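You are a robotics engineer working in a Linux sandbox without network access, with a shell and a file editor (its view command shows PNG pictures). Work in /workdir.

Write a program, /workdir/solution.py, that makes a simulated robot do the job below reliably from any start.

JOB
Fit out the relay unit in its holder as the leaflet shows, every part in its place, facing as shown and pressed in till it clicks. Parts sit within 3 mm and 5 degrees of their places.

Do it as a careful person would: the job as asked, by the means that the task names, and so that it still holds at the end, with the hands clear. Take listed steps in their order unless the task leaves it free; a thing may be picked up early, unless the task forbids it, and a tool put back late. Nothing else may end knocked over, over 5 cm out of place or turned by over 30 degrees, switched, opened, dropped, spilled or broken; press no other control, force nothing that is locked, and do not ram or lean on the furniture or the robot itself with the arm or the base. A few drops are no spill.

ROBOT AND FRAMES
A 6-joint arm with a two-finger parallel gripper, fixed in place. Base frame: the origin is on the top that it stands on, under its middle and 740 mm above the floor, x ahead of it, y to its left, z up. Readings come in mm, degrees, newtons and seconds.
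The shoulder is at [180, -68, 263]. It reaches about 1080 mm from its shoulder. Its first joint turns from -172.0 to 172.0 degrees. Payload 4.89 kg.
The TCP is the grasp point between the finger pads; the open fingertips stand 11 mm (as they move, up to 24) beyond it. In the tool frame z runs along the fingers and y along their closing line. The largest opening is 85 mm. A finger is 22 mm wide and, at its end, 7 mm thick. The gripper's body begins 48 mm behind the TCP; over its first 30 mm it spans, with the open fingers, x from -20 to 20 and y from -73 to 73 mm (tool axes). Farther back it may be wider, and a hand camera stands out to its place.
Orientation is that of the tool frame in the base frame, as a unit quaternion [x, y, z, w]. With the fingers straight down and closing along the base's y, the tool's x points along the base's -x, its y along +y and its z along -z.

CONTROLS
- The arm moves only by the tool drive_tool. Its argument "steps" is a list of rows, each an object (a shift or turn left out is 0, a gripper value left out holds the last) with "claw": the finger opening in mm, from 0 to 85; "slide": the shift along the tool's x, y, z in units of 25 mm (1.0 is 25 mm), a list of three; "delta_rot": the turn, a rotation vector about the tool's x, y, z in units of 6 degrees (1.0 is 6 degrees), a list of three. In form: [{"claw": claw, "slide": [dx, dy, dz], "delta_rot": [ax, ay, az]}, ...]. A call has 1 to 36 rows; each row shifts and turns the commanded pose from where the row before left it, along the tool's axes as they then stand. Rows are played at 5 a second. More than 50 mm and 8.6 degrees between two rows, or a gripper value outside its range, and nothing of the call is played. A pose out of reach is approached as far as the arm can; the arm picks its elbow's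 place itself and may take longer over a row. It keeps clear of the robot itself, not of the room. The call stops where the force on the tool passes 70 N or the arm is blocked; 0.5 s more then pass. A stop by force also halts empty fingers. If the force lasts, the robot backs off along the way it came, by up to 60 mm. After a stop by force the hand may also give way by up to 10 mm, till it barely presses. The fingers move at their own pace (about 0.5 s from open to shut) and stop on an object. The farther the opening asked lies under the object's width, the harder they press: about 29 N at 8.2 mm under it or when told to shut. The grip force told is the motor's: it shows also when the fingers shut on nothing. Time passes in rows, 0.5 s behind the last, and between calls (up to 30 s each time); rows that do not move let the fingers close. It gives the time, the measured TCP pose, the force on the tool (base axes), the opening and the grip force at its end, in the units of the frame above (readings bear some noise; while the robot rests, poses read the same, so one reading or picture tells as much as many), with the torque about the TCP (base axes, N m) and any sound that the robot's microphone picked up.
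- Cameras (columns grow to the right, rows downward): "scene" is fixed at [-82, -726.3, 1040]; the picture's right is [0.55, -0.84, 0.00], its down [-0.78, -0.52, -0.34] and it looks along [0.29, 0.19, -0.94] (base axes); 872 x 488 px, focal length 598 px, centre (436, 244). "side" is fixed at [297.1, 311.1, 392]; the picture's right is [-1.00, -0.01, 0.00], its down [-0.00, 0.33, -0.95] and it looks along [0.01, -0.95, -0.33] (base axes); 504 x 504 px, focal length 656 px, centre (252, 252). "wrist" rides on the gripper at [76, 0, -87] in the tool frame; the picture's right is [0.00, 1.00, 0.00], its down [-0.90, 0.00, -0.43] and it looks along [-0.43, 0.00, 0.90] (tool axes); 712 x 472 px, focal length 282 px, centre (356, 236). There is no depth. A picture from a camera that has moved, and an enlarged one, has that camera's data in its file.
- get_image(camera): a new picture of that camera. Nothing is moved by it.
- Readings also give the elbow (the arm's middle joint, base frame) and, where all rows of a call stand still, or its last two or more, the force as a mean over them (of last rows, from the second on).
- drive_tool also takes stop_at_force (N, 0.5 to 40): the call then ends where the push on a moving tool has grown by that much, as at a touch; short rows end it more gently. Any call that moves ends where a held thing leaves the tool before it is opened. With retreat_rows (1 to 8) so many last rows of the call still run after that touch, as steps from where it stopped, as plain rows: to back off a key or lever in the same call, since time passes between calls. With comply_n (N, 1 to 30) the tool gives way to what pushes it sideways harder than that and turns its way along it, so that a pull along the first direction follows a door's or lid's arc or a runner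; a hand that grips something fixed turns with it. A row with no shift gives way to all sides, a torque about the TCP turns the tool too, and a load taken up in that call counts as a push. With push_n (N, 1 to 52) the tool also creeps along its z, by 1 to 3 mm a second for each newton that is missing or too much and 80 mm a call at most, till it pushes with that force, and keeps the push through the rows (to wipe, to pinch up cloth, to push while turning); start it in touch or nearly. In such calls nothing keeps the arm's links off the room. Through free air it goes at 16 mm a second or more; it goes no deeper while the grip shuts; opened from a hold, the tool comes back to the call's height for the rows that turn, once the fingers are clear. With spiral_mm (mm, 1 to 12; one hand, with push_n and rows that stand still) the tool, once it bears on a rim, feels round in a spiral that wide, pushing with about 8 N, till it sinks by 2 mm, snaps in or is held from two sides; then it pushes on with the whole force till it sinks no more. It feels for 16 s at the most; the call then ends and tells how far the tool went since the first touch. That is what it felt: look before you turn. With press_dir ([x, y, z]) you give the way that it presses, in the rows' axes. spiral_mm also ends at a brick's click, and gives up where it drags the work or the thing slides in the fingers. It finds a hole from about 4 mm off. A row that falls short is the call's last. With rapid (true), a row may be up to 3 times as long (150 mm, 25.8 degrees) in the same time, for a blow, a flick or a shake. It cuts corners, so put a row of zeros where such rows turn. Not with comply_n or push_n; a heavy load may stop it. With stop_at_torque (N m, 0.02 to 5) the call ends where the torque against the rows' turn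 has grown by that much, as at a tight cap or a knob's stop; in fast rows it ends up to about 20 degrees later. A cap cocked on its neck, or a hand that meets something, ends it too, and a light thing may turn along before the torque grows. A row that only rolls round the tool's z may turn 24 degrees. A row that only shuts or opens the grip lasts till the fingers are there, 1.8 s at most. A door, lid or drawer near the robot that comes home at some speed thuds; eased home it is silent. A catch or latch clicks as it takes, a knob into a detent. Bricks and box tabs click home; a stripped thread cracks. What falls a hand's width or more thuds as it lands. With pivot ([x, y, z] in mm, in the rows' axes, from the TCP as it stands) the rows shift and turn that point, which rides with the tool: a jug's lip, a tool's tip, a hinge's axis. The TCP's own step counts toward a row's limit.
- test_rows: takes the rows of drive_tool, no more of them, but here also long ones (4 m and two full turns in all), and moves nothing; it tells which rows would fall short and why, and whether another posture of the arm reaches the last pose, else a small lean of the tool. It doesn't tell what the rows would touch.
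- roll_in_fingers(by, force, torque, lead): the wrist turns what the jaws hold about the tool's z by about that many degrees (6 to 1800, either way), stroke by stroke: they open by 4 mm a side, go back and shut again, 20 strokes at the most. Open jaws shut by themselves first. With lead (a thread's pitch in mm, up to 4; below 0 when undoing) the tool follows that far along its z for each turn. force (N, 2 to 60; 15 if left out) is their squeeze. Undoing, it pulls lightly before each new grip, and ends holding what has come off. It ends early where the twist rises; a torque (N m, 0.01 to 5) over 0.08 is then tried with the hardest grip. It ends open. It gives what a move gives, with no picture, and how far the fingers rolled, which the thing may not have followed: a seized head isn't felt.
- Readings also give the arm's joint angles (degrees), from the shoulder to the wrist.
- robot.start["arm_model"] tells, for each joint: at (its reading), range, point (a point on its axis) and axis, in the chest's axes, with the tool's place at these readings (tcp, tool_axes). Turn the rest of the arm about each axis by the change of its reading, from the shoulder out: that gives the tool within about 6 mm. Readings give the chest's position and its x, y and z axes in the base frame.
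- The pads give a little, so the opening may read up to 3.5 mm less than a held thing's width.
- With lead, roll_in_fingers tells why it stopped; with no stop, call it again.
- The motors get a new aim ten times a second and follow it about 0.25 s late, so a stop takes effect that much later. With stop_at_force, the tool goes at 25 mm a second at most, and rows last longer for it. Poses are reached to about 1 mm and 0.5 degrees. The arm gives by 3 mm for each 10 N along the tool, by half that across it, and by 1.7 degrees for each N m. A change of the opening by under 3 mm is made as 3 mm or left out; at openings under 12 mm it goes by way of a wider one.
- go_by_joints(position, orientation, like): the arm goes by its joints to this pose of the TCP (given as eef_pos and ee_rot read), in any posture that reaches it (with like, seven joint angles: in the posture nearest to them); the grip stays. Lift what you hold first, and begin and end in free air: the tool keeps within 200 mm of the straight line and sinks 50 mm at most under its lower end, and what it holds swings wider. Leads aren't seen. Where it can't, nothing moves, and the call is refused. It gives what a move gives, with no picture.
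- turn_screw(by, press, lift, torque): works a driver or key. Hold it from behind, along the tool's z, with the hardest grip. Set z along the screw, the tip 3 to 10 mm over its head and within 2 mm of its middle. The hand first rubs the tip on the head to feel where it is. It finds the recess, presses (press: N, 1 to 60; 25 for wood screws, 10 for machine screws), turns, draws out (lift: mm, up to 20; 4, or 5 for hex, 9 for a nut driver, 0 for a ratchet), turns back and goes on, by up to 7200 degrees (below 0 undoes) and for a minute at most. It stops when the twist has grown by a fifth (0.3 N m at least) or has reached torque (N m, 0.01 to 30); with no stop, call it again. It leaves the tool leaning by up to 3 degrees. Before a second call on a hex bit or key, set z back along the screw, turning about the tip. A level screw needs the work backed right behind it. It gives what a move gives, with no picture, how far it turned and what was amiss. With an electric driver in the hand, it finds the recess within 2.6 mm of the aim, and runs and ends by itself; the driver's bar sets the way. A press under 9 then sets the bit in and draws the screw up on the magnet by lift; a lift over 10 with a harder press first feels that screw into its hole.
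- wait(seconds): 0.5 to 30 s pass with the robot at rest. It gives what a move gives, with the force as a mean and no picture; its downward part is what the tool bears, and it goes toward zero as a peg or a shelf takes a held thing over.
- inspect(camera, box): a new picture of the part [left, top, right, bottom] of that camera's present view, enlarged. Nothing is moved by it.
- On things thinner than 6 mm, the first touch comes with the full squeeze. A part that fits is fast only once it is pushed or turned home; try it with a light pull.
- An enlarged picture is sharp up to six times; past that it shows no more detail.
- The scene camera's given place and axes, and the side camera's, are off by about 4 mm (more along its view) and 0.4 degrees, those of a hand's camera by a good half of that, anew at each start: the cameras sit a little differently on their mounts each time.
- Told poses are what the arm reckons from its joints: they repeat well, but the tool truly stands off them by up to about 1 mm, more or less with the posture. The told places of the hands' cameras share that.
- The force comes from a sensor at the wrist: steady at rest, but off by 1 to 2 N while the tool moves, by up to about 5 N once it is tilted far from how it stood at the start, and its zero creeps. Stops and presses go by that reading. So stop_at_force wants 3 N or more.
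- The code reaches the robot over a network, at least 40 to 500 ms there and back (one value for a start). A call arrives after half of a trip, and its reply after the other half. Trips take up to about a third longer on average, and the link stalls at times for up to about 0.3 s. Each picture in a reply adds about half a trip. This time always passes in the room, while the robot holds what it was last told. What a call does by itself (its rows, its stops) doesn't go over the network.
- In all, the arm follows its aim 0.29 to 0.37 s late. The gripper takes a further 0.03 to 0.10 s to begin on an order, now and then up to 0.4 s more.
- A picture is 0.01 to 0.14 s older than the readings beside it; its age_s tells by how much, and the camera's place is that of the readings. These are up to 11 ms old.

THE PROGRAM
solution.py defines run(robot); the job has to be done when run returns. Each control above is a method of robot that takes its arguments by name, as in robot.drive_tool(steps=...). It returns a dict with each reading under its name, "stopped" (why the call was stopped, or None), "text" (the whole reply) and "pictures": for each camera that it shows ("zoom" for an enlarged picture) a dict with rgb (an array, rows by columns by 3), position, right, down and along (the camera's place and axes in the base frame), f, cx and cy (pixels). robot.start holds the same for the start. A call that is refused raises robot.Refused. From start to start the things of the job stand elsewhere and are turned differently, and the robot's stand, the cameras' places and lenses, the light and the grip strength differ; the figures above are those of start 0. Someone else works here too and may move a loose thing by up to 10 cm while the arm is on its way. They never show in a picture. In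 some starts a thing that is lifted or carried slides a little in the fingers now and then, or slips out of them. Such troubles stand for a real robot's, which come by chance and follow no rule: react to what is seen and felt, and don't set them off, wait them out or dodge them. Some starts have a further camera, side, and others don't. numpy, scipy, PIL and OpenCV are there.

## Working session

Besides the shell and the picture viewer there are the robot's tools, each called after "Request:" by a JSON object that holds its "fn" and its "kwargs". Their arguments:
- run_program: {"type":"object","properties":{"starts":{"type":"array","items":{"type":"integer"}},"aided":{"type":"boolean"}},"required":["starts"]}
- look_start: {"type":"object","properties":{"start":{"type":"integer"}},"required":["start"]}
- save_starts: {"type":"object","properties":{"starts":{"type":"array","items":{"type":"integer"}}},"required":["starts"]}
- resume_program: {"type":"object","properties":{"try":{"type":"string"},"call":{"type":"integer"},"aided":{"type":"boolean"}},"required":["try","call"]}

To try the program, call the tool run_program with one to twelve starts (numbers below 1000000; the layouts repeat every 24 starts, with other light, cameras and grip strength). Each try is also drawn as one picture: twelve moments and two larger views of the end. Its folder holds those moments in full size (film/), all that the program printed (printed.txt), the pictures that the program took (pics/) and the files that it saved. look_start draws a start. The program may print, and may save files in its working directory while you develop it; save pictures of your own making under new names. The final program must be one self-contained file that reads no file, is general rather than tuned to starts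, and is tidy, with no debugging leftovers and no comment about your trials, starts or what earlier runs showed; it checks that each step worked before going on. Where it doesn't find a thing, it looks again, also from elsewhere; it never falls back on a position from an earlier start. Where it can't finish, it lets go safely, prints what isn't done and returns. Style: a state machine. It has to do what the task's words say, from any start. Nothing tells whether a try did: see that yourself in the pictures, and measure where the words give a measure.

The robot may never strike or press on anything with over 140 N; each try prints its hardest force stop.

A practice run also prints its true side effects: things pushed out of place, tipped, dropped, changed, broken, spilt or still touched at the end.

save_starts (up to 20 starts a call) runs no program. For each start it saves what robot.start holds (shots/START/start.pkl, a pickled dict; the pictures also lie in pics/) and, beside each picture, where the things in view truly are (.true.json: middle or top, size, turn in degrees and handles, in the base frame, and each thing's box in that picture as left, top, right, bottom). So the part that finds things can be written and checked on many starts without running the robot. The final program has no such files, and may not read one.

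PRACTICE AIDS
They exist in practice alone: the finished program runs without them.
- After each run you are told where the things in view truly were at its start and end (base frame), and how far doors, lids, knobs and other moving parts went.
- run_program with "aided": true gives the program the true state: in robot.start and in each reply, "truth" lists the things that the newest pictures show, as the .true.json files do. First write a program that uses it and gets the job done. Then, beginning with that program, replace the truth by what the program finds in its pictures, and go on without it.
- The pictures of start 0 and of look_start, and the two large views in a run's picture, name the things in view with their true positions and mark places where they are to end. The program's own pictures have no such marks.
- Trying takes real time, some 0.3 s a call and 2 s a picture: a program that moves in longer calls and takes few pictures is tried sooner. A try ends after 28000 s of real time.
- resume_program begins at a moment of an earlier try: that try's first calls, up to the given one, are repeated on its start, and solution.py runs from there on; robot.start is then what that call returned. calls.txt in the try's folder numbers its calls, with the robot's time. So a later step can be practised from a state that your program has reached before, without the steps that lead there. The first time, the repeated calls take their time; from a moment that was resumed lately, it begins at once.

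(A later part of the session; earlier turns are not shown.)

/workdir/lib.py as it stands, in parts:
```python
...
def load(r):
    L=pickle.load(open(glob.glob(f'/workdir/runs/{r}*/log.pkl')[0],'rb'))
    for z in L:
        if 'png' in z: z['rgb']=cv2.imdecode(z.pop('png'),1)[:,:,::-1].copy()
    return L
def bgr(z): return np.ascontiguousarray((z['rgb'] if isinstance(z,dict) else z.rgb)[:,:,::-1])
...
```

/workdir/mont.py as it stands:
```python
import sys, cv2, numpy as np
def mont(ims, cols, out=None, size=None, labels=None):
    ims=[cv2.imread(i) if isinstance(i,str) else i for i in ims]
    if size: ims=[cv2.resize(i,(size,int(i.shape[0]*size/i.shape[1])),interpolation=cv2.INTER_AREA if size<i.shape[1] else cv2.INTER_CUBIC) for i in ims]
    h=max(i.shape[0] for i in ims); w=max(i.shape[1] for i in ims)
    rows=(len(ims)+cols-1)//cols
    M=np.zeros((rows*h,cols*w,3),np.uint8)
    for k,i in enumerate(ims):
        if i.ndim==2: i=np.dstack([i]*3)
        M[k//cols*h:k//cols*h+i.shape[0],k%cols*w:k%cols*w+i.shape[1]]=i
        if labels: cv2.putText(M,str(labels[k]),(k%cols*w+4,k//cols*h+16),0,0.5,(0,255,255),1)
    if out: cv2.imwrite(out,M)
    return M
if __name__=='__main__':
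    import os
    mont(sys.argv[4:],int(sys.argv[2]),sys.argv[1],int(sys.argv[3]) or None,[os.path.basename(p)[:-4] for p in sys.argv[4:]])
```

```bash
cd /workdir && cat src/d_arm.py src/e_plan.py
```

```text
# --------------------------------------------------------------------------------------
# The arm
# --------------------------------------------------------------------------------------

ROW_SHIFT, ROW_TURN, ROWS_A_CALL = 25.0, 6.0, 36
STILL = {"slide": [0.0, 0.0, 0.0]}
FINGERS_DOWN = np.diag([-1.0, 1.0, -1.0])


class Trouble(Exception):
    """Something went otherwise than meant; the state machine decides what follows."""


def tool_axes(yaw, pitch=0.0):
    """Fingers down, the camera on the side opposite to the heading yaw, and raised by pitch."""
    return turn((0, 0, yaw)) @ FINGERS_DOWN @ turn((0, pitch, 0))


def viewpoint(target, yaw, pitch, distance):
    """The tool pose from which the hand camera sees the target, clear of the fingers."""
    axes = tool_axes(yaw, pitch) @ CAMERA_ON_TOOL[:3, :3]
    sight = axes @ turn((14, 0, 0))[:, 2]
    return pose(np.asarray(target) - distance * sight, axes) @ inverse(CAMERA_ON_TOOL)


def row_between(start, end):
    step = inverse(start) @ end
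    return {"slide": (step[:3, 3] / ROW_SHIFT).tolist(), "delta_rot": (turn_of(step) / ROW_TURN).tolist()}


def rows_along(poses):
    return [row_between(a, b) for a, b in zip(poses, poses[1:])]


class Links:
    """The arm's measures, from its model: enough to tell its posture for a pose of the tool."""

    def __init__(self, start):
        model = start["arm_model"]
        points, axes = np.array(model["point"]), unit(model["axis"])
        across = axes[1]
        flat = points - np.outer(points @ across, across)
        self.shoulder = carry(pose(start["chest position"], np.array(start["chest axes"]).T), points[0])
        self.upper, self.lower = np.linalg.norm(flat[3] - flat[1]), np.linalg.norm(flat[4] - flat[3])
        self.aside = (np.array(model["tcp"]) - points[0]) @ across
        self.wrist = abs((points[6] - points[4]) @ axes[5])
        self.hand = (np.array(model["tcp"]) - points[5]) @ axes[6]

    def centre(self, place):
        return place[:3, 3] - self.hand * place[:3, 2]

    def swung(self, place, angle):
        return pose(self.shoulder) @ flat_pose(0, 0, 0, angle) @ pose(-self.shoulder) @ place

    def swing(self, point):
        """The first joint's angle that brings the arm's plane to the point."""
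        offset = point - self.shoulder
        return heading(offset) - np.degrees(np.arcsin(min(1.0, self.aside / np.hypot(*offset[:2]))))

    def posture(self, place):
        """The elbow's bend and the last joint's angle, and the middles of the two wrist joints."""
        centre = self.centre(place)
        across = turn((0, 0, self.swing(centre) + 90))[:, 0]
        inward = unit(np.cross(across, place[:3, 2]))
        joint = centre + self.wrist * inward
        span = np.linalg.norm(joint - self.aside * across - self.shoulder)
        bend = (span ** 2 - self.upper ** 2 - self.lower ** 2) / (2 * self.upper * self.lower)
        twist = heading((inward @ place[:3, 0], -inward @ place[:3, 1]))
        return np.degrees(np.arccos(np.clip(bend, -1, 1))), twist, centre, joint

    def strain(self, place):
        """Zero for an easy pose, more towards the arm's limits, and infinite beyond them."""
        bend, twist, centre, joint = self.posture(place)
        if not 12 < bend < 158 or abs(twist) > 168 or min(centre[2], joint[2]) < 105:
            return np.inf
        return max(0.0, 28 - bend) / 8 + max(0.0, bend - 148) / 5

    def path(self, start, end, step=45.0, turn_step=8.0):
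        """Poses from start to end that swing round the shoulder and never wind up the wrist."""
        def split(place):
            centre = self.centre(place)
            offset, swing = centre - self.shoulder, self.swing(centre)
            yaw = swing - wrapped(swing - heading(place[:3, 1]) + 90)
            tilt = turn_of(tool_axes(yaw).T @ place[:3, :3])
            return np.r_[heading(offset), np.hypot(*offset[:2]), place[2, 3], yaw, tilt]

        def join(values):
            bearing, radius, height, yaw, *tilt = values
            axes = tool_axes(yaw) @ turn(tilt)
            x, y, _ = self.shoulder + turn((0, 0, bearing)) @ (radius, 0, 0) + self.hand * axes[:, 2]
            return pose((x, y, height), axes)

        ends = split(start), split(end)
        fine = [join(values) for values in np.linspace(*ends, 9)]
        length, angle = 8 * np.max([apart(a, b) for a, b in zip(fine, fine[1:])], axis=0)
        return [join(values) for values in np.linspace(*ends, 2 + int(max(length / step, angle / turn_step)))]


class Arm:
    """The robot, with poses in the frame in which the hand camera's places are told."""

    def __init__(self, robot):
        self.robot, self.links = robot, Links(robot.start)
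        picture = robot.start["pictures"]["wrist"]
        self.lens = picture["f"], np.array([picture["cx"], picture["cy"]]), np.array(picture["rgb"].shape[1::-1])
        self.mount, self.cast, self.clicks, self.idle_force = np.eye(4), None, 0, 0.0
        self.offsets = [self.tool_of(picture)[:3, 3] - robot.start["eef_pos"]]
        self.note(robot.start)

    @staticmethod
    def tool_of(picture):
        return camera_pose(picture) @ inverse(CAMERA_ON_TOOL)

    def note(self, reply):
        self.reply, self.opening = reply, reply["opening"]
        self.clicks += any(sound in str(reply.get("heard")) for sound in ("snap", "click"))
        self.place = pose(reply["eef_pos"] + np.mean(self.offsets, axis=0),
                          Rotation.from_quat(reply["ee_rot"]).as_matrix())
        return reply

    @property
    def knocked(self):
        """Whether the last move ran into something."""
        return any(words in str(self.reply["stopped"]) for words in ("passed its limit", "blocked"))

    def drive(self, rows, **options):
        """Plays the rows; tells whether all of them were played."""
        for first in range(0, len(rows), ROWS_A_CALL):
            reply = self.note(self.robot.drive_tool(steps=rows[first:first + ROWS_A_CALL], **options))
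            if reply["stopped"] or "out of reach" in reply["text"]:
                return False
        return True

    def move(self, *stations, opening=None, step=45.0, **options):
        """Goes by way of the stations; tells whether the last one was reached."""
        rows = []
        for start, end in zip((self.place, *stations), stations):
            if max(apart(start, end)) > 0.01:
                rows += rows_along(self.links.path(start, end, step)) + [STILL]
        if opening is not None:
            rows[:1] = [dict(*rows[:1], claw=float(opening))]
        played = self.drive(rows, **options)
        if played and not self.is_at(stations[-1], 2.5):
            played = self.drive(rows_along(self.links.path(self.place, stations[-1], step)) + [STILL], **options)
        return played and self.is_at(stations[-1], 4.0)

    def is_at(self, target, within):
        distance, angle = apart(self.place, target)
        return distance < within and angle < 0.8 * within

    def way(self, stations):
        """A few poses along the way through the stations."""
        poses = [self.place]
        for station in stations:
            poses += self.links.path(poses[-1], station, 90.0, 30.0)[1:]
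        return poses

    def can_go(self, poses):
        """Asks whether the arm can pass these poses without meeting itself."""
        try:
            return not self.robot.test_rows(steps=rows_along(poses)).get("would fall short")
        except self.robot.Refused:
            return False

    def settle(self, target, within=0.5):
        """Takes out what is left between the tool and the target."""
        for _ in range(2):
            if self.is_at(target, within) or not self.move(target):
                break

    def grip(self, opening):
        self.drive([{"claw": float(opening)}, STILL, STILL])

    def touch(self, target, force, step=1.2):
        """Goes gently from free air towards the target; tells whether it met something."""
        self.idle_force = self.reply["force"][2]
        self.move(target, step=step, stop_at_force=force)
        return bool(self.reply["stopped"])

    def push(self, force, rows=(STILL,) * 5, **options):
        """Presses straight down through the rows."""
        self.drive(list(rows), push_n=float(np.clip(force + self.idle_force, 1, 52)), press_dir=(-self.place[2, :3]).tolist(), **options)

    def look(self, points=None, blockers=()):
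        """A picture from the hand camera, enlarged so that it just holds the points."""
        focal, centre, size = self.lens
        if points is None:
            reply = self.robot.get_image(camera="wrist")
        else:
            local = carry(inverse(self.place @ CAMERA_ON_TOOL @ self.mount), points)
            pixels = np.clip(local[:, :2] / np.maximum(local[:, 2:], 1.0) * focal + centre, 0, size)
            low, high = pixels.min(axis=0), pixels.max(axis=0)
            half = size / 2 * np.clip(np.max((high - low) / size), 1 / 6, 1.0)
            middle = np.clip((low + high) / 2, half, size - half)
            box = [int(round(side)) for side in np.r_[middle - half, middle + half]]
            reply = self.robot.inspect(camera="wrist", box=box)
        picture = reply["pictures"]["wrist" if points is None else "zoom"]
        self.place = self.tool_of(picture)
        self.offsets.append(self.place[:3, 3] - self.reply["eef_pos"])
        hand = self.place, hand_shape(round(self.opening))
        return View(picture, self.mount, self.cast, [hand, *blockers])


# --------------------------------------------------------------------------------------
# What is known of the bench, and choosing grasps and views on it
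# --------------------------------------------------------------------------------------

CLEAR_HEIGHT = 60.0
LEAST_PITCH, MOST_PITCH = -33, 64

# Room for the hand, ample or tight: the jaws' play round a part, the margins to the side and
# below, and the cost of making do with it.
ROOMS = (9.0, 2, 2.0, 0.0), (5.0, 1, 0.9, 4.0)


class Part:
    def __init__(self, kind, place):
        self.kind, self.place, self.facing_known = kind, place, not kind.rack

    @property
    def body(self):
        return self.place, self.kind.shape

    @property
    def middle(self):
        return carry(self.place, self.kind.shape.middle)

    @property
    def stands(self):
        return self.place[2, 2] > 0.95

    @property
    def lies_flat(self):
        return np.ptp(carry(self.place, self.kind.shape.corners)[:, 2]) < 8


def pitch_of(axes):
    return np.degrees(np.arctan2(axes[2, 0], -axes[2, 2]))


def opened(width, play):
    return round(max(width + play, 13.0))


def underside(axes, *openings):
    """Points on the hand's lower side, from the TCP, as high up as things on the bench reach."""
    found = []
    for opening in openings:
        shape = hand_shape(round(opening))
        found += [shape.points[np.minimum(shape.left @ axes[2], shape.right @ axes[2]) < -0.2],
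                  shape.spots[shape.facing @ axes[2] < -0.2]]
    points = np.concatenate(found) @ axes.T
    return points[points[:, 2] < points[:, 2].min() + CLEAR_HEIGHT].astype(np.float32)


class Hold:
    """The jaws at one turn round a part: the tool's axes and the places that it may have, in the
    part's frame, so that the pads lie on the part's body and on nothing else of it. A round
    body touches the pads along a line, and they have to reach well past that."""

    def __init__(self, kind, axis, box, side, angle):
        closing, on_a_line = side * np.eye(3)[axis], kind.is_round and axis < 2
        middle, half = box.mean(axis=1), np.diff(box, axis=1)[:, 0] / 2
        pointing = turn(closing * angle) @ np.eye(3)[axis - 1]
        self.axes, self.width = np.c_[np.cross(closing, pointing), closing, pointing], 2 * half[axis]
        spread, rim = (half * UP, 3.0) if on_a_line else (half, 0.5)
        face = np.insert(np.mgrid[-7:8, -7:8].reshape(2, -1).T / 7.5, axis, 0, axis=1) * spread @ self.axes
        points = (kind.shape.points - middle) @ self.axes
        proud = points[np.abs(points[:, 1]) > half[axis] + 0.7]
        places, costs = [], []
        for offset in range(-12, 13, 3):
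            stop = proud[np.abs(proud[:, 0] - offset) < 12, 2].min(initial=np.inf) - 1.8
            depths = np.arange(min(face[:, 2].max() + 2 * rim, points[:, 2].min() + 18.5, stop), face[:, 2].min(), -0.75)
            covered = (np.abs(face[:, 0] - offset) < 11 - rim) & (face[:, 2] < depths[:, None] - rim)
            for depth, area in zip(depths, covered.mean(axis=1) * 4 * np.prod(half) / half[axis]):
                if area > 8:
                    places.append(middle + self.axes @ (offset, 0, depth - fingertip(self.width)))
                    costs.append(self.width / 10 + 100 / area + (offset / 6) ** 2)
        self.places, self.costs = np.reshape(places, (-1, 3)), np.array(costs)


@lru_cache(maxsize=None)
def holds_of(kind):
    holds = [Hold(kind, axis, box, side, angle)
             for (axis, box), side, angle in product(kind.grips, (1, -1), range(0, 360, 5)) if np.ptp(box[axis]) < 70]
    return [hold for hold in holds if len(hold.costs)]


class Move:
    """Taking a part with the tool at 'tool' in its frame, and putting it at the goal. ends are
    the numbers of the two places in the planner's list."""

    def __init__(self, planner, grasp, ends):
        hold = planner.holds[planner.owners[grasp]]
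        self.grasp, self.ends, self.last = grasp, ends, ends[1] == 1
        self.tool, self.width, self.goal = pose(planner.spots[grasp], hold.axes), hold.width, planner.places[ends[1]]
        self.pick, self.put = (planner.places[end] @ self.tool for end in ends)
        self.pick_opening, self.release_opening = (opened(hold.width, planner.plays[end, grasp]) for end in ends)


class Bench:
    """The places of the board, the trays, the leaflet, the fuse stand and the loose parts.
    setbacks are the tool poses at which a grasp has failed."""

    def __init__(self, links, board, trays, leaflet, fitted):
        self.links, self.board, self.trays, self.leaflet = links, board, trays, leaflet
        self.fitted, self.parts, self.stands, self.setbacks, self.bare_spot = fitted, [], [], [], None

    def loose(self, kind):
        return [part for part in self.parts if part.kind is kind]

    def missing(self, kind):
        return sum(step.kind is kind for step in STEPS if step not in self.fitted) - len(self.loose(kind))

    def bodies(self, but=None):
        seated = [(self.board @ step.seat, step.kind.shape) for step in self.fitted]
        return seated + [part.body for part in self.parts if part is not but]

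    def is_free(self, kind, place):
        """Whether a part can be at this place: not sunk into the table, the board or another part."""
        gaps = (gap((place, kind.shape), body) for body in [(self.board, BOARD_SLAB), *self.bodies()])
        return lowest(place, kind.shape) > -3.5 and all(room > -2.5 for room in gaps)

    def is_parked(self, part):
        return self.bare_spot is not None and apart(part.place, self.bare_spot)[0] < 30

    def search_spots(self, first, staggered):
        """Points on the table from over which the whole bench shows; the nearest to 'first' lead."""
        columns, rows = (range(-480, 481, 240), (0, -250)) if staggered else (range(-360, 361, 240), (110, -130))
        spots = [tray[:3, 3] for tray in self.trays] + list(carry(self.board, list(product(columns, rows, [0]))))
        if first is not None:
            spots = sorted([first, *spots], key=lambda spot: np.linalg.norm(spot - first))
        return [spot * (1, 1, 0) for spot in spots if np.hypot(*(spot - self.links.shoulder)[:2]) > 200]

    def relief(self, but=None):
        fixed = [(self.board, BOARD_BODY), (self.leaflet, LEAFLET)] + [(tray, TRAY) for tray in self.trays]
        return Relief(self.board[:3, 3], fixed + [(stand, FUSE_STAND) for stand in self.stands] + self.bodies(but))

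    def spares_leaflet(self, tool):
        """Whether the wrist and the upper hand keep off the leaflet; the relief answers for the fingers."""
        back, (stand,) = inverse(self.leaflet), LEAFLET.solids
        hand, wrist = carry(back @ tool, hand_shape(WIDEST // 2).points[::4]), carry(back, self.links.posture(tool)[2:])
        return stand.depth(hand[hand[:, 2] > 40]).max() < 0 and stand.depth(wrist).max() < -60

    def strain(self, tool):
        """What it costs to have the tool there; infinite if the arm can't, or would meet the leaflet."""
        return self.links.strain(tool) if self.spares_leaflet(tool) else np.inf

    def effort(self, tool):
        """What it costs to work with the tool there, and to come down to there from above."""
        if not LEAST_PITCH < pitch_of(tool) < MOST_PITCH or abs(tool[2, 1]) > 0.55:
            return np.inf
        lean = abs(pitch_of(tool)) / 20 + 5 * abs(tool[2, 1]) + max(0.0, tool[:3, 0] @ self.board[:3, 1])
        failures = sum(np.all(np.abs(tool - setback) < (0.2, 0.2, 0.2, 15)) for setback in self.setbacks)
        return lean + 5 * failures + max(self.strain(tool), self.strain(shifted(tool, CLEAR_HEIGHT * UP)))

    def vantages(self, target, distance, pitch=25, side=0, unlike=()):
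        """Tool poses from which the camera sees the target, the best first. side turns the camera's
        place round the target, from the board's front; unlike are views to differ from."""
        ways = []
        for swerve, lean in product(range(-150, 181, 30), range(-45, 46, 10)):
            tool = viewpoint(target, heading(self.board[:3, 1]) + side + swerve, lean, distance)
            sight = unit((tool @ CAMERA_ON_TOOL)[:3, 3] - target)
            sameness = sum(max(0.0, sight @ unit(view.eye - target) - 0.88) for view in unlike)
            ways.append((abs(swerve) / 35 + abs(pitch - lean) / 15 + 60 * sameness + self.strain(tool), tool))
        return [tool for cost, tool in sorted(ways, key=lambda way: way[0]) if np.isfinite(cost)]


class Planner:
    """Finds the cheapest chain of moves that brings a part to its seat, by way of the given halts."""

    A_MOVE = 6.0

    def __init__(self, bench, part, seat, halts=()):
        self.bench, self.part, self.places = bench, part, [part.place, seat, *halts]
        self.holds, self.relief = holds_of(part.kind), bench.relief(part)
        self.reliefs = [self.relief.widened(side) for _, side, _, _ in ROOMS]
        self.owners = np.concatenate([np.full(len(hold.costs), k) for k, hold in enumerate(self.holds)])
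        self.spots = np.concatenate([hold.places for hold in self.holds])
        self.own_costs = self.A_MOVE + np.concatenate([hold.costs for hold in self.holds])
        table = [np.concatenate([self.rate(place, hold, place is seat) for hold in self.holds], axis=1) for place in self.places]
        self.costs, self.plays = np.moveaxis(table, 1, 0)

    def rate(self, place, hold, seated):
        """The cost of each of the hold's grasps on the part at this place, and the jaws' play there."""
        costs, plays = result = np.full((2, len(hold.costs)), np.inf, np.float32)
        axes, spots = place[:3, :3] @ hold.axes, carry(place, hold.places).astype(np.float32)
        effort = self.bench.effort(pose(spots[hold.costs.argmin()], axes))
        if seated:
            effort += max(0.0, abs(pitch_of(axes)) - 30) / 4 + (0 if abs(axes[2, 1]) < 0.1 else np.inf)
        for relief, (play, _, below, cost) in zip(self.reliefs, ROOMS) if np.isfinite(effort) else ():
            play = min(play, 6.0) if seated else play
            fitting = np.isinf(costs) & (relief.headroom(spots, underside(axes, hold.width, opened(hold.width, play))) > below)
            costs[fitting], plays[fitting] = effort + cost, play
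        return result

    def best_chain(self):
        """The moves of the best chain, if there is one. A part whose facing isn't known goes to a halt first."""
        left = np.full(len(self.places), np.inf)
        for _ in range(5):
            left[:2] = np.inf, 0
            onward = self.costs + left[:, None]
            left = (self.costs + self.own_costs + onward.min(axis=0)).min(axis=1)
        chain, here = [], 0
        while here != 1:
            first = 1 if chain or self.part.facing_known else 2
            totals = self.costs[here] + self.own_costs + onward[first:].min(axis=0, initial=np.inf)
            if np.isinf(totals.min()):
                return []
            goal = first + onward[first:, totals.argmin()].argmin()
            chain.append(Move(self, totals.argmin(), (here, goal)))
            here = goal
        _say('plan', round(left[0], 1), len(self.places), [(int(m.ends[1]), round(pitch_of(m.pick)), round(heading(m.pick[:3, 1]) - 90)) for m in chain])  # dev
        return chain

    def bar(self, end, grasp):
        """Rules out this turn of the jaws at one of the places."""
        self.costs[end, self.owners == self.owners[grasp]] = np.inf

    def drags(self):
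        """For a part that the jaws can't get round: the tool's pose with the shut fingers on the
        part, and the shift that draws it to where they can; the best first."""
        part, ways = self.part, []
        for yaw, length in product(range(0, 360, 30), (9, 18, 30)):
            way = np.outer(np.arange(3, length + 1, 3), turn((0, 0, yaw))[:, 0])
            if self.relief.headroom(way[1:], carry(part.place, part.kind.shape.points)).min() > -2:
                cost = min((self.rate(shifted(part.place, way[-1]), hold, False)[0] + hold.costs).min() for hold in self.holds)
                ways.append((min(cost, 50) - length / 10, way))
        own = Relief(part.middle, [part.body])
        for _, way in sorted(ways, key=lambda way: way[0]):
            tools = []
            for yaw, pitch, aside in product(range(0, 360, 15), range(-30, 31, 15), (0, 1, 2)):
                points, spot = underside(tool_axes(yaw, pitch), 0), part.middle + aside * way[0]
                tip = points[points[:, 2] < points[:, 2].min() + 0.3].mean(axis=0)
                tool = pose((*spot[:2], own.at(spot)) - tip, tool_axes(yaw, pitch))
                if self.reliefs[-1].headroom(tool[:3, 3] + np.r_[0 * way[:1], way], points).min() > 0.3:
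                    tools.append((aside + self.bench.effort(tool) + self.bench.effort(shifted(tool, way[-1])), tool))
            yield from ((tool, way[-1]) for cost, tool in sorted(tools, key=lambda option: option[0])[:3] if np.isfinite(cost))
```

```bash
cd /workdir && cat dev_hooks.py lib.py t54.py t53.py brief.sh; ls runs | tail -5
```

```text
# ---- development hooks ----
import pickle as _pickle, time as _time
np.set_printoptions(precision=2, suppress=True, linewidth=200)
_LOG = []
_TRACE = open('trace.txt', 'w')
_print = print


def _say(*a):
    _print(*a, file=_TRACE, flush=True)


def print(*a):
    _print(*a)
    _say(*a)


def _short(place):
    return np.r_[place[:3, 3], turn_of(place)].round(2)


class _Spy:
    def __init__(self, robot):
        self._robot, self.start, self.Refused, self.n = robot, robot.start, robot.Refused, 0

    def __getattr__(self, name):
        def call(**kw):
            t = _time.time()
            self.n += 1
            reply = getattr(self._robot, name)(**kw)
            rest = {k: (np.round(v, 2).tolist() if k != 'steps' and not isinstance(v, str) else v) for k, v in kw.items() if k != 'steps'}
            extra = [l[:90] for l in reply['text'].split('\n') if l.split(':')[0] not in ('joints allow a turn about the tool\'s z of', 't', 'eef_pos', 'ee_rot', 'force', 'wrist_torque', 'opening', 'gripper_force', 'joint angles', 'elbow', 'chest position', 'chest axes', 'mean force')]
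            if name in ('inspect', 'get_image'):
                p = list(reply['pictures'].values())[0]
                _LOG.append({k: v for k, v in p.items() if k != 'rgb'} | {'png': cv2.imencode('.jpg', p['rgb'][:, :, ::-1], [cv2.IMWRITE_JPEG_QUALITY, 97, cv2.IMWRITE_JPEG_SAMPLING_FACTOR, cv2.IMWRITE_JPEG_SAMPLING_FACTOR_444])[1], 'call': self.n, 'camera': kw['camera'], 'truth': reply.get('truth')})
                _say(f'    [{self.n}] pic {len(_LOG) - 1} {kw["camera"]} f{p["f"]:.0f} ({_time.time() - t:.1f}s)')
            else:
                _say(f'    [{self.n}] {name} {len(kw.get("steps", ()))} {rest or ""} t{reply.get("t")} p{reply.get("eef_pos")} F{reply.get("force")} op{reply.get("opening")}/{reply.get("gripper_force")} {" | ".join(extra)[:300]} ({_time.time() - t:.1f}s)')
            self.truth = reply.get('truth', getattr(self, 'truth', None))
            return reply
        return call


def _dump(b):
    return dict(board=b.board, trays=b.trays, leaflet=b.leaflet, stands=b.stands, bare=b.bare_spot, fitted=[s.name for s in b.fitted], parts=[(p.kind.name, p.place) for p in b.parts])


def _tag(**kw):
    _LOG[-1].update(kw)


_NDROPS = 0
_DROPS, _RESUME, _FIRST, _UPTO, _SEED, _WHERE = [], None, None, 13, 0, None


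class _Enough(Exception):
    pass


def _mishap(job):
    """Practice only: lets the part fall on purpose, to try the recovery."""
    if job.step.name in _DROPS:
        _DROPS.remove(job.step.name)
        rng = np.random.default_rng([_SEED, len(job.fitted), int(abs(job.robot.start['eef_pos'][0]) * 10)])
        start, end = job.arm.place @ job.in_hand, job.move.goal
        spot, height, lean = start[:3, 3] + rng.uniform(0, 1) * (end - start)[:3, 3] + rng.normal(0, 15, 3), rng.uniform(60, 80), rng.uniform(-25, 45)
        if _WHERE:
            spot, height, lean = _WHERE(job, rng)
        tool = job.arm.place @ pose(axes=turn((0, lean, 0)))
        tool = shifted(tool, spot * (1, 1, 0) - (tool @ job.in_hand)[:3, 3] - 50 * UP)
        tool = job.raised(tool, height)
        _say('MISHAP', _short(tool @ job.in_hand), lean)
        if not job.passable(*job.route(tool)):
            return
        job.arm.move(*job.route(tool))
        job.arm.grip(job.move.width + 10)
        job.arm.move(job.raised(job.arm.place, 90))
        job.arm.grip(0)
        job.check_grip()


_run, _step_done = run, Job.step_done


def _done(job):
    state = _step_done(job)
    if len(job.fitted) >= _UPTO and state is not State.LEAVE:
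        raise _Enough()
    return state


Job.step_done = _done


def run(robot):
    try:
        spy = _Spy(robot)
        if _NDROPS:
            _DROPS[:] = np.random.default_rng([_SEED, int(robot.start['pictures']['scene']['rgb'].sum())]).choice([s.name for s in STEPS], _NDROPS, replace=False).tolist()
            _say('drops', _DROPS)
        if _FIRST:
            STEPS.sort(key=lambda step: step.name not in _FIRST)
        if _RESUME:
            spy.start = _pickle.load(open(f'/workdir/shots/{_RESUME[0] % 24}/start.pkl', 'rb')) | {k: v for k, v in robot.start.items() if k != 'pictures'}
            spy.start['pictures'] = spy.get_image(camera='wrist')['pictures']
            job = Job(spy)
            job.fitted += STEPS[:_RESUME[1]]
            job.arm.move(job.raised(job.arm.place, 100))
            job.run()
        else:
            _run(spy)
    except _Enough:
        pass
    finally:
        _pickle.dump(_LOG, open('log.pkl', 'wb'))
import glob, pickle, json, time
from mont import mont
for _f in sorted(glob.glob('/workdir/src/[a-e]_*.py')): exec(compile(open(_f).read(),_f,'exec'))
np.set_printoptions(precision=2,suppress=True,linewidth=200)
def load(r):
    L=pickle.load(open(glob.glob(f'/workdir/runs/{r}*/log.pkl')[0],'rb'))
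    for z in L:
        if 'png' in z: z['rgb']=cv2.imdecode(z.pop('png'),1)[:,:,::-1].copy()
    return L
def bgr(z): return np.ascontiguousarray((z['rgb'] if isinstance(z,dict) else z.rgb)[:,:,::-1])
def draw(view,shape,place,im=None,color=(0,0,255)):
    im=bgr(view) if im is None else im
    P,n,w=view.edge_samples(shape,place)
    for (u,v),o in zip(view.project(P),w): cv2.circle(im,(int((u-.5)*16),int((v-.5)*16)),14,color if o==1 else (255,0,255),-1,cv2.LINE_AA,4)
    return im
def short(p): return np.r_[p[:3,3],turn_of(p)].round(2)
def hand_view(z,mount=None,cast=None,opening=12): return View(z,mount,cast,[(Arm.tool_of(z),hand_shape(round(z.get('opening',opening))))])
def view_of(z,blockers=()): return View(z,z.get('mount'),z.get("cast"),[(Arm.tool_of(z),hand_shape(round(z.get('opening',12)))),*blockers])
def true_places(z,name): return [t for t in (z.get('truth') or []) if t['name']==name]
from lib import *
from multiprocessing import Pool
cv2.setNumThreads(1)
def one(r):
    L=load(r+'/../'+r); i=[i for i,z in enumerate(L) if 'bench' in z and z['bench']['parts']][0]; d=L[i]['bench']
    true=[p for n,p in d['parts'] if n=='relay guard'][0]; T=[];F=[]
    for z,tray in zip(L[i-2:i],d['trays']):
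        v=view_of(z); sw=Sweep([v],tray,(105,130),2,75)
        for k,(sc,rough) in enumerate(sw.best(GUARD.shape,pose(4*UP),4)):
            m,p=pinpoint([v],GUARD.shape,rough,9,spins=(0,180))
            (T if apart(GUARD.turned_like(p,true),true)[0]<3 else F).append((round(m,2),round(sc,2),k))
    return r,max(T,default=None),max(F)
if __name__=='__main__':
    for a in Pool(2).map(one,[r.split('/')[1] for r in sorted(glob.glob('runs/031_*')+glob.glob('runs/030_*'))]): print(a)
from lib import *
import sys
from multiprocessing import Pool
cv2.setNumThreads(1)
K={s.name:s.kind for s in STEPS}; KN={k.name:k for k in K.values()}
def views_at(L,i):
    d=L[i]['bench']; bl=[(d['board']@s.seat,s.kind.shape) for s in STEPS if s.name in d['fitted']]+[(p,KN[n].shape) for n,p in d['parts']]
    return [view_of(z,bl) for z in L[i:i+3]]
def one(a):
    r,i,floor=a; L=load(r); kind=K[L[i]['step']]; V=views_at(L,i); t=time.time()
    f=locate(V,kind,np.r_[L[i]['near'][:2],floor]); m,p=f[0]
    return f"{r} {i} {kind.name} merit {m:.2f} sup {support(V,kind.shape,p):.2f} paint {paint_match(V,kind.shape,p):.2f} mid {carry(p,kind.shape.middle).round()} up {p[2,:3].round(2)} low {lowest(p,kind.shape):.1f} {time.time()-t:.0f}s"
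if __name__=='__main__':
    for l in Pool(2).map(one,[('035_start104',104,4),('035_start104',174,4),('035_start107',101,4),('035_start107',101,27),('035_start107',108,4),('035_start107',104,27),('035_start107',111,4),('034_start40',92,4),('034_start40',14,4),('034_start180',14,4)]): print(l)
#!/bin/bash
# brief.sh run [from-pattern]: the trace without robot calls
grep -v '^    \[[0-9]*\] \(drive\|test\)\|^>> \(APPROACH\|GRASP\|ALIGN\|PRESS\|RELEASE\|CARRY\)\|^board\|^found\|^stand\|^push 15\|^plan' runs/$1/trace.txt | sed 's/  */ /g; s/array(//g; s/ \[[0-9]*\] pic \([0-9]*\) wrist.*/#\1/' | awk '/^#/{printf "%s ",$0;next}{print}' | cut -c1-${2:-170}
036_start105
036_start107
036_start108
036_start111
036_start114
```

```bash
cd /workdir && for r in 104 108; do echo == $r; ./brief.sh 036_start$r 150 | awk '/MISHAP/{f=1} f' | head -70; done
```

```text
== 104
MISHAP [ 306.47 -419.62 80.44 -1.8 -1.75 -74.09] -2.458937920972218
Trouble in CARRY: the relay guard slipped from the fingers
>> RECOVER rails
>> CHOOSE rails
>> SEARCH rails
#38 search [(0.77, [ 348., -357., 20.])), (0.77, [ 348., -357., 20.])), (0.62, [ 345., -358., 21.])), (0.56, [ 243., -506., 49.])), (0.55, [ 243., -50
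#39 #40 #41 close 0.8 [ 346.03 -360.71 11.51 -4.27 -3.74 -60. ] [ 0.09 -0.03 1. ] 4.907694751120942
>> CHOOSE rails
grasp relay guard [ 346.03 -360.71 11.51 -4.27 -3.74 -60. ] pitch -5 0 yaw -60 w 44.8 z [-0. 0. 36.09] last True goal up [-0. 0. 1.] chain 1
#42 hover 0.87 [ 0.24 0. 0.58 0.11 -0.19 -0.03]
#43 at 0.8 [ 0.44 -0. -0.15 -0.01 -0.06 -0. ] tool off [ 0. 0.25 0.27 0.14 0.29 -0.06]
#44 held 0.71 [0.1 0.1 1. ] [-0.2 0.7 -0.1]
Trouble in ALIGN: the arm fell short
>> RECOVER rails
#45 held 0.64 [0.3 0.3 3.9] [ 0.2 1.2 -0.1]
#46 held 0.62 [0.3 0.2 4.4] [-0.3 1.1 -0.1]
touch [ 0.8 0.51 19.99 0.05 -0.37 0.02]
push 25 [ 3.5 0.22 -2.81 -0.03 -0.77 0.02]
#47 seated 0.36 [ 0.5 -0.43 -3.28 -0.11 0.47 -0.73]
Trouble in RELEASE: the relay guard doesn't stand in its socket
>> RECOVER rails
>> CHOOSE rails
>> SEARCH rails
#48 search [(0.61, [ 234., -580., 49.])), (0.58, [ 234., -581., 49.])), (0.57, [ 243., -578., 43.])), (0.56, [ 243., -578., 43.])), (0.56, [ 243., -57
#49 #50 #51 close 0.57 [ 243.77 -576.22 45.91 -61.92 -61.91 73.75] [-0. -0.98 0.17] 23.805033158360263
#52 #53 #54 close 0.41 [ 219.3 -531.57 40.02 36.59 33.96 87.37] [0.04 0.7 0.71] 21.448742615235798
#55 #56 #57 close 0.44 [ 233.78 -577.24 64.66 55.08 77.54 55.06] [-0.33 0.95 -0. ] 21.712097817639993
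#58 #59 #60 close 0.49 [ 255.49 -491.44 91.13 -125.3 3.02 -124.57] [ 1. -0.06 -0.01] 23.39136976485591
#61 search [(0.6, [ 341., -493., 26.])), (0.57, [ 342., -520., 26.])), (0.56, [ 342., -520., 26.])), (0.41, [ 347., -504., 26.])), (0.39, [ 489., -438
#62 #63 #64 close 0.35 [ 352.56 -480.34 117.78 -124.3 -14.06 112.84] [-0.96 -0.26 -0.09] 45.29828488952974
#65 #66 #67 close 0.24 [ 324.18 -517.32 100.41 -27.78 67.67 -58. ] [-0.53 -0.77 0.35] 48.10552869934027
#68 #69 #70 close 0.38 [ 494.05 -441.52 91.39 84.49 -28.8 -91.33] [-0.58 0.78 0.21] 35.146177446961865
#71 #72 #73 close 0.33 [ 325.75 -430. 104.3 -48.52 91.64 119.74] [-0.66 0.73 0.17] 44.205464025974955
#74 search [(0.64, [ 489., -584., 20.])), (0.51, [ 486., -663., 20.])), (0.51, [ 486., -663., 20.])), (0.51, [ 486., -663., 20.])), (0.48, [ 323., -69
#75 #76 #77 close 0.48 [ 478.66 -596.29 113.36 -0.2 -100.73 -3.12] [ 0.98 0.03 -0.19] 41.46496924716406
#78 #79 #80 close 0.48 [ 456.86 -649.85 83.27 4.44 57.76 12.62] [-0.83 0.17 0.53] 24.5832664804388
#81 #82 #83 close 0.33 [ 300.97 -696.4 1.36 0.02 15.48 -179.32] [-0. -0.17 0.99] -2.4911682575970953
#84 #85 #86 close 0.45 [ 487.46 -528.04 72.86 -12.45 57.1 -27.09] [-0.75 -0.39 0.53] 14.304630893777919
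#87 #88 #89 close 0.3 [ 327.84 -646.98 75.19 -51.67 -32.78 -72.55] [ 0.8 -0.26 0.55] 16.726084643543444
#90 search [(0.74, [ 209., -500., 49.])), (0.71, [ 209., -535., 49.])), (0.7, [ 209., -507., 49.])), (0.66, [ 205., -459., 93.])), (0.66, [ 205., -459
#91 #92 #93 close 0.59 [ 227.94 -516.81 23.05 4.2 3.32 89.98] [0.01 0.08 1. ] 20.53455739189469
>> CHOOSE rails
grasp relay guard [ 227.94 -516.81 23.05 -3.32 4.2 -89.91] pitch 1 0 yaw -90 w 44.8 z [-0. 0. 36.09] last True goal up [-0. 0. 1.] chain 1
#94 hover 0.59 [ 0.83 -0.34 -0.77 -0.1 -0.37 -0.07]
#95 at 0.34 [ 0.05 0.01 -0.02 0.13 -0.01 0.18] tool off [-0.65 -0.36 -1.68 0. 0.29 0.2 ]
Trouble in GRASP: the relay guard isn't between the fingers
>> RECOVER rails
>> CHOOSE rails
>> SEARCH rails
#96 search [(0.71, [ 236., -578., 43.])), (0.67, [ 231., -522., 49.])), (0.65, [ 240., -561., 93.])), (0.63, [ 244., -491., 93.])), (0.62, [ 244., -49
#97 #98 #99 close 0.58 [ 244.11 -572.02 44.24 -61.19 -61.44 73.91] [ 0. -0.98 0.19] 22.030359708748943
>> CHOOSE rails
>> FIND_ROOM rails
#100 clutter 0.2836893
>> CHOOSE rails
grasp relay guard [ 244.11 -572.02 44.24 -61.19 -61.44 73.91] pitch -30 60 yaw -90 w 32.6 z [ 39.15 -43.81 16.3 ] last False goal up [ 1. -0. -0.] cha
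#101 hover 0.33 [ 9.8 1.75 -1.92 0.11 2.38 -0.66]
Trouble in APPROACH: the relay guard isn't where it was
>> RECOVER rails
>> CHOOSE rails
>> SEARCH rails
#102 search [(0.72, [ 286., -602., 93.])), (0.66, [ 246., -532., 43.])), (0.66, [ 246., -532., 43.])), (0.66, [ 246., -532., 43.])), (0.63, [ 251., -5
#103 #104 #105 close 0.37 [ 290.86 -637.06 112.49 -74.42 -83.69 -67.75] [ 0.97 0.12 -0.21] 38.68523635071658
#106 #107 #108 close 0.55 [ 234.92 -530.38 47.6 13.58 14.46 89.33] [-0.01 0.31 0.95] 40.113196167890834
#109 #110 #111 close 0.42 [ 238.81 -590.78 54.96 -20.02 0.31 -88.01] [ 0.21 -0.23 0.95] 35.74941384511431
#112 #113 #114 close 0.45 [ 235.05 -524.56 44.47 10.43 16.73 89.22] [-0.07 0.3 0.95] 33.2437714815821
#115 search [(0.75, [ 210., -554., 49.])), (0.74, [ 210., -602., 50.])), (0.74, [ 210., -598., 50.])), (0.71, [ 210., -561., 50.])), (0.71, [ 207., -6
#116 #117 #118 close 0.58 [ 201.51 -543.34 54.25 68.7 69.7 68.63] [-0.01 1. -0. ] 30.851575618126034
#119 #120 #121 close 0.55 [ 234.02 -585.4 55.08 -68.99 -69.07 69.45] [ 0. -1. 0.01] 32.64505270126007
#122 #123 #124 close 0.4 [ 232.35 -607.55 101.31 78.31 -75.64 56.87] [ 0.97 0.1 -0.21] 27.82512061358281
== 108
MISHAP [446.38 333. 84.94 -1.74 10.98 14.16] 10.992910674300724
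Trouble in CARRY: the relay guard slipped from the fingers
>> RECOVER rails
>> CHOOSE rails
>> SEARCH rails
#32 search [(0.73, [446., 291., 49.])), (0.73, [446., 291., 49.])), (0.59, [512., 247., 50.])), (0.58, [511., 247., 43.])), (0.58, [511., 247., 43.]))
#33 #34 #35 close 0.32 [483.34 276.2 90.58 -19.34 -94.41 21.77] [ 0.89 -0.44 -0.1 ] 18.37414104506098
#36 #37 #38 close 0.35 [523.88 257.34 84.6 75.53 28.92 -34.4 ] [-0.65 0.73 0.18] 24.888030542587785
#39 #40 #41 close 0.47 [572.91 211.71 50.11 -1.56 142.4 108.04] [-0.03 0.96 -0.27] 17.921949390526407
#42 search [(0.6, [416., 429., 20.])), (0.6, [416., 429., 20.])), (0.6, [416., 429., 20.])), (0.54, [453., 347., 93.])), (0.54, [453., 347., 93.])), (
#43 #44 #45 close 0.58 [415.53 429.78 0.36 0.53 0.13 2.95] [-0. 0.01 1. ] 0.018153576218552847
>> CHOOSE rails
grasp relay guard [415.53 429.78 0.36 0.53 0.13 2.95] pitch 15 15 yaw -177 w 44.8 z [-15.21 0. 49.89] last True goal up [0. 0. 1.] chain 1
#46 hover 0.74 [ 0.39 -0.24 -0.71 -0.38 -0.25 0.12]
#47 at 0.69 [ 0.1 -0.03 0.31 -0.12 0.06 0.09] tool off [-0.42 -0.2 0.4 0.18 0.05 -0.12]
#48 held 0.69 [-0.1 0.2 1.3] [0.2 0.4 0.1]
Trouble in ALIGN: the arm fell short
>> RECOVER rails
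#49 held 0.56 [ 0.4 0.2 -1.2] [-0.3 0.7 0. ]
Trouble in ALIGN: the arm fell short
>> RECOVER rails
#50 held 0.57 [-1.2 -0.3 6.1] [0.3 1. 0.3]
#51 held 0.56 [-0.1 0.4 -0.4] [-0.7 -0.6 0. ]
touch [-0.51 0.8 3.97 0.1 0.1 0.08]
#52 seated 0.26 [ 0.19 0.05 -0.45 0.28 -1.45 -0.79]
Trouble in RELEASE: the relay guard doesn't stand in its socket
>> RECOVER rails
>> CHOOSE rails
>> SEARCH rails
#53 search [(0.55, [575., 247., 43.])), (0.55, [578., 245., 44.])), (0.55, [578., 245., 44.])), (0.55, [523., 244., 50.])), (0.55, [511., 245., 43.]))
#54 #55 #56 close 0.43 [ 570.74 213.64 63.64 -113.1 3.68 5.6 ] [-0.1 -0.91 -0.39] 23.82544379266607
#57 #58 #59 close 0.41 [520.68 249.13 63. 23.48 -88.67 145.84] [ 0.3 -0.85 0.44] 24.189390061444264
#60 #61 #62 close 0.46 [577.13 290.71 115.3 68.34 68.07 -68.38] [-1. 0.02 0.02] 48.65376864336403
#63 #64 #65 close 0.5 [ 513.15 252.42 47.34 -0.12 -117.55 -136. ] [0. 0.99 0.14] 24.92846917773697
#66 search [(0.55, [453., 345., 93.])), (0.55, [453., 345., 93.])), (0.49, [471., 468., 49.])), (0.46, [548., 343., 27.])), (0.43, [504., 348., 26.]))
#67 #68 #69 close 0.23 [448.02 351.26 113.1 66.8 -88.16 91.64] [ 0.9 -0.43 -0.07] 41.55289871460187
#70 #71 #72 close 0.35 [ 477.59 482.47 70.67 58.77 -100.49 98.1 ] [ 0.78 -0.62 -0.1 ] 1.9756078803280985
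#73 #74 #75 close 0.25 [567.67 352.45 105.37 93.84 -27.48 19.93] [ 0.49 0.86 -0.12] 49.49394772418964
#76 #77 #78 close 0.4 [521.68 325.94 112.51 -29.93 91.32 117.19] [-0.57 0.78 0.24] 56.97793009482807
#79 #80 #81 close 0.38 [485.31 462.68 58. -55.94 -31.31 -81.17] [ 0.82 -0.23 0.53] -1.38263811967456
#82 search [(0.65, [711., 462., 44.])), (0.65, [711., 462., 44.])), (0.58, [709., 468., 21.])), (0.57, [710., 468., 20.])), (0.57, [710., 468., 20.]))
#83 #84 #85 close 0.4 [728.14 444.14 74.58 -54.08 45.99 65.39] [-0.9 -0.2 0.4] 10.795924003146197
#86 #87 #88 close 0.57 [633.82 449.18 94.63 -39.94 50.29 91.52] [-0.82 0.17 0.55] 36.51647589965969
#89 #90 #91 close 0.62 [677.99 434. 109.87 -44.42 49.51 89.43] [-0.85 0.12 0.51] 50.95100367249338
>> CHOOSE rails
>> FIND_ROOM rails
#92 clutter 0.35163477
>> CHOOSE rails
grasp relay guard [677.99 434. 109.87 -47.53 -42.65 -72.92] pitch 1 60 yaw -84 w 44.8 z [64.27 0. 43.01] last True goal up [0. 0. 1.] chain 1
#93 hover 0.21 [-10.82 -6.59 16.56 15.97 117.03 -5.77]
Trouble in APPROACH: the relay guard isn't where it was
>> RECOVER rails
>> CHOOSE rails
>> SEARCH rails
#94 search [(0.6, [710., 468., 21.])), (0.59, [708., 468., 21.])), (0.59, [708., 468., 21.])), (0.39, [703., 450., 70.])), (0.39, [703., 450., 70.])),
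#95 #96 #97 close 0.52 [696.52 428.9 87.76 -67.9 -54.88 -70.07] [ 0.98 -0.14 0.16] 19.923178071564664
#98 #99 #100 close 0.39 [714.96 464.65 18.05 -0.09 4.67 176.03] [-0. 0.05 1. ] 16.674148212605928
#101 #102 #103 close 0.56 [632.38 448.34 90.49 -48.44 -41.84 -71.75] [ 0.85 -0.14 0.51] 31.085388465969324
#104 search [(0.64, [713., 462., 44.])), (0.64, [713., 468., 20.])), (0.64, [713., 468., 20.])), (0.59, [713., 468., 21.])), (0.58, [650., 336., 93.])
#105 #106 #107 close 0.24 [634.52 332.89 98.7 56. 61.21 -78.85] [-0.96 -0.08 0.26] 33.1768969269736
#108 search [(0.58, [927., 314., 26.])), (0.57, [927., 314., 26.])), (0.46, [945., 230., 27.])), (0.46, [943., 238., 27.]))]
#109 #110 #111 close 0.26 [940.77 301.09 98.64 115.4 -23.02 -93.68] [-0.82 0.56 -0.14] 27.281123804235833
#112 #113 #114 close 0.21 [942.86 228. 38.5 11.46 -26.84 100.13] [ 0.38 -0.2 0.9 ] 8.755784548908014
#115 search [(0.6, [550., 343., 26.])), (0.53, [550., 343., 26.])), (0.43, [470., 467., 49.])), (0.42, [500., 348., 26.])), (0.42, [500., 348., 26.]))
#116 #117 #118 close 0.27 [567.61 319.06 50.02 -82.82 -2.28 -2.45] [ 0.05 -0.99 0.12] 24.309503792009384
#119 #120 #121 close 0.46 [472.93 467.39 54.37 -30.5 36.06 16.39] [-0.62 -0.38 0.68] 4.459107635911792
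#122 #123 #124 close 0.44 [520.63 324.31 118.81 -72.37 -26.81 -34.84] [ 0.63 -0.73 0.25] 60.37379724632285
#125 #126 #127 close 0.42 [497.82 458.12 106.9 7.84 89.5 9.92] [-0.98 0.2 0.01] 37.54726442990338
#128 #129 #130 close 0.35 [524.43 457.49 39.98 -51.72 17.53 -4.33] [-0.23 -0.78 0.58] 7.239225481148736
#131 #132 #133 close 0.41 [496.02 441.3 90.13 -50.47 -55.43 -87.84] [0.91 0.13 0.4 ] 27.060605953795182
```

```bash
cd /workdir && cat mont.py; cat > t55.py <<'E'
from lib import *
ims=[]
for r,idx in (('036_start104',(39,40,41)),('036_start108',(43,44,45))):
    L=load(r)
    for i in idx: ims.append(bgr(L[i]))
rows=[np.hstack(ims[0:3]),np.hstack(ims[3:6])]
cv2.imwrite('v/g1.png',np.vstack(rows))
E
python3 t55.py; for r in 105 107 111; do echo == $r; ./brief.sh 036_start$r 150 | awk '/MISHAP/{f=1} f' | grep close | head; done
```

```text
import sys, cv2, numpy as np
def mont(ims, cols, out=None, size=None, labels=None):
    ims=[cv2.imread(i) if isinstance(i,str) else i for i in ims]
    if size: ims=[cv2.resize(i,(size,int(i.shape[0]*size/i.shape[1])),interpolation=cv2.INTER_AREA if size<i.shape[1] else cv2.INTER_CUBIC) for i in ims]
    h=max(i.shape[0] for i in ims); w=max(i.shape[1] for i in ims)
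    rows=(len(ims)+cols-1)//cols
    M=np.zeros((rows*h,cols*w,3),np.uint8)
    for k,i in enumerate(ims):
        if i.ndim==2: i=np.dstack([i]*3)
        M[k//cols*h:k//cols*h+i.shape[0],k%cols*w:k%cols*w+i.shape[1]]=i
        if labels: cv2.putText(M,str(labels[k]),(k%cols*w+4,k//cols*h+16),0,0.5,(0,255,255),1)
    if out: cv2.imwrite(out,M)
    return M
if __name__=='__main__':
    import os
    mont(sys.argv[4:],int(sys.argv[2]),sys.argv[1],int(sys.argv[3]) or None,[os.path.basename(p)[:-4] for p in sys.argv[4:]])
== 105
#33 #34 #35 close 0.33 [ 244.75 -522.63 85.15 122.71 -116.14 -58.57] [-0.44 0.44 -0.79] 20.810663698233142
#36 #37 #38 close 0.59 [ 294.75 -370.73 11.82 4.45 2.88 -41.92] [-0.07 0.05 1. ] 5.797127997332601
== 107
#33 #34 #35 close 0.77 [ 339.85 -387. 8.03 -1.45 3.11 55. ] [-0.06 0. 1. ] 4.157050091278239
== 111
#33 #34 #35 close 0.4 [ 264.24 -403.79 15.09 7.96 -0.15 0.33] [0. 0.14 0.99] 11.788231854334946
#36 #37 #38 close 0.7 [ 378.89 -380.01 10.32 10.52 4.43 -19.05] [-0.11 0.17 0.98] -0.39936458064074465
```

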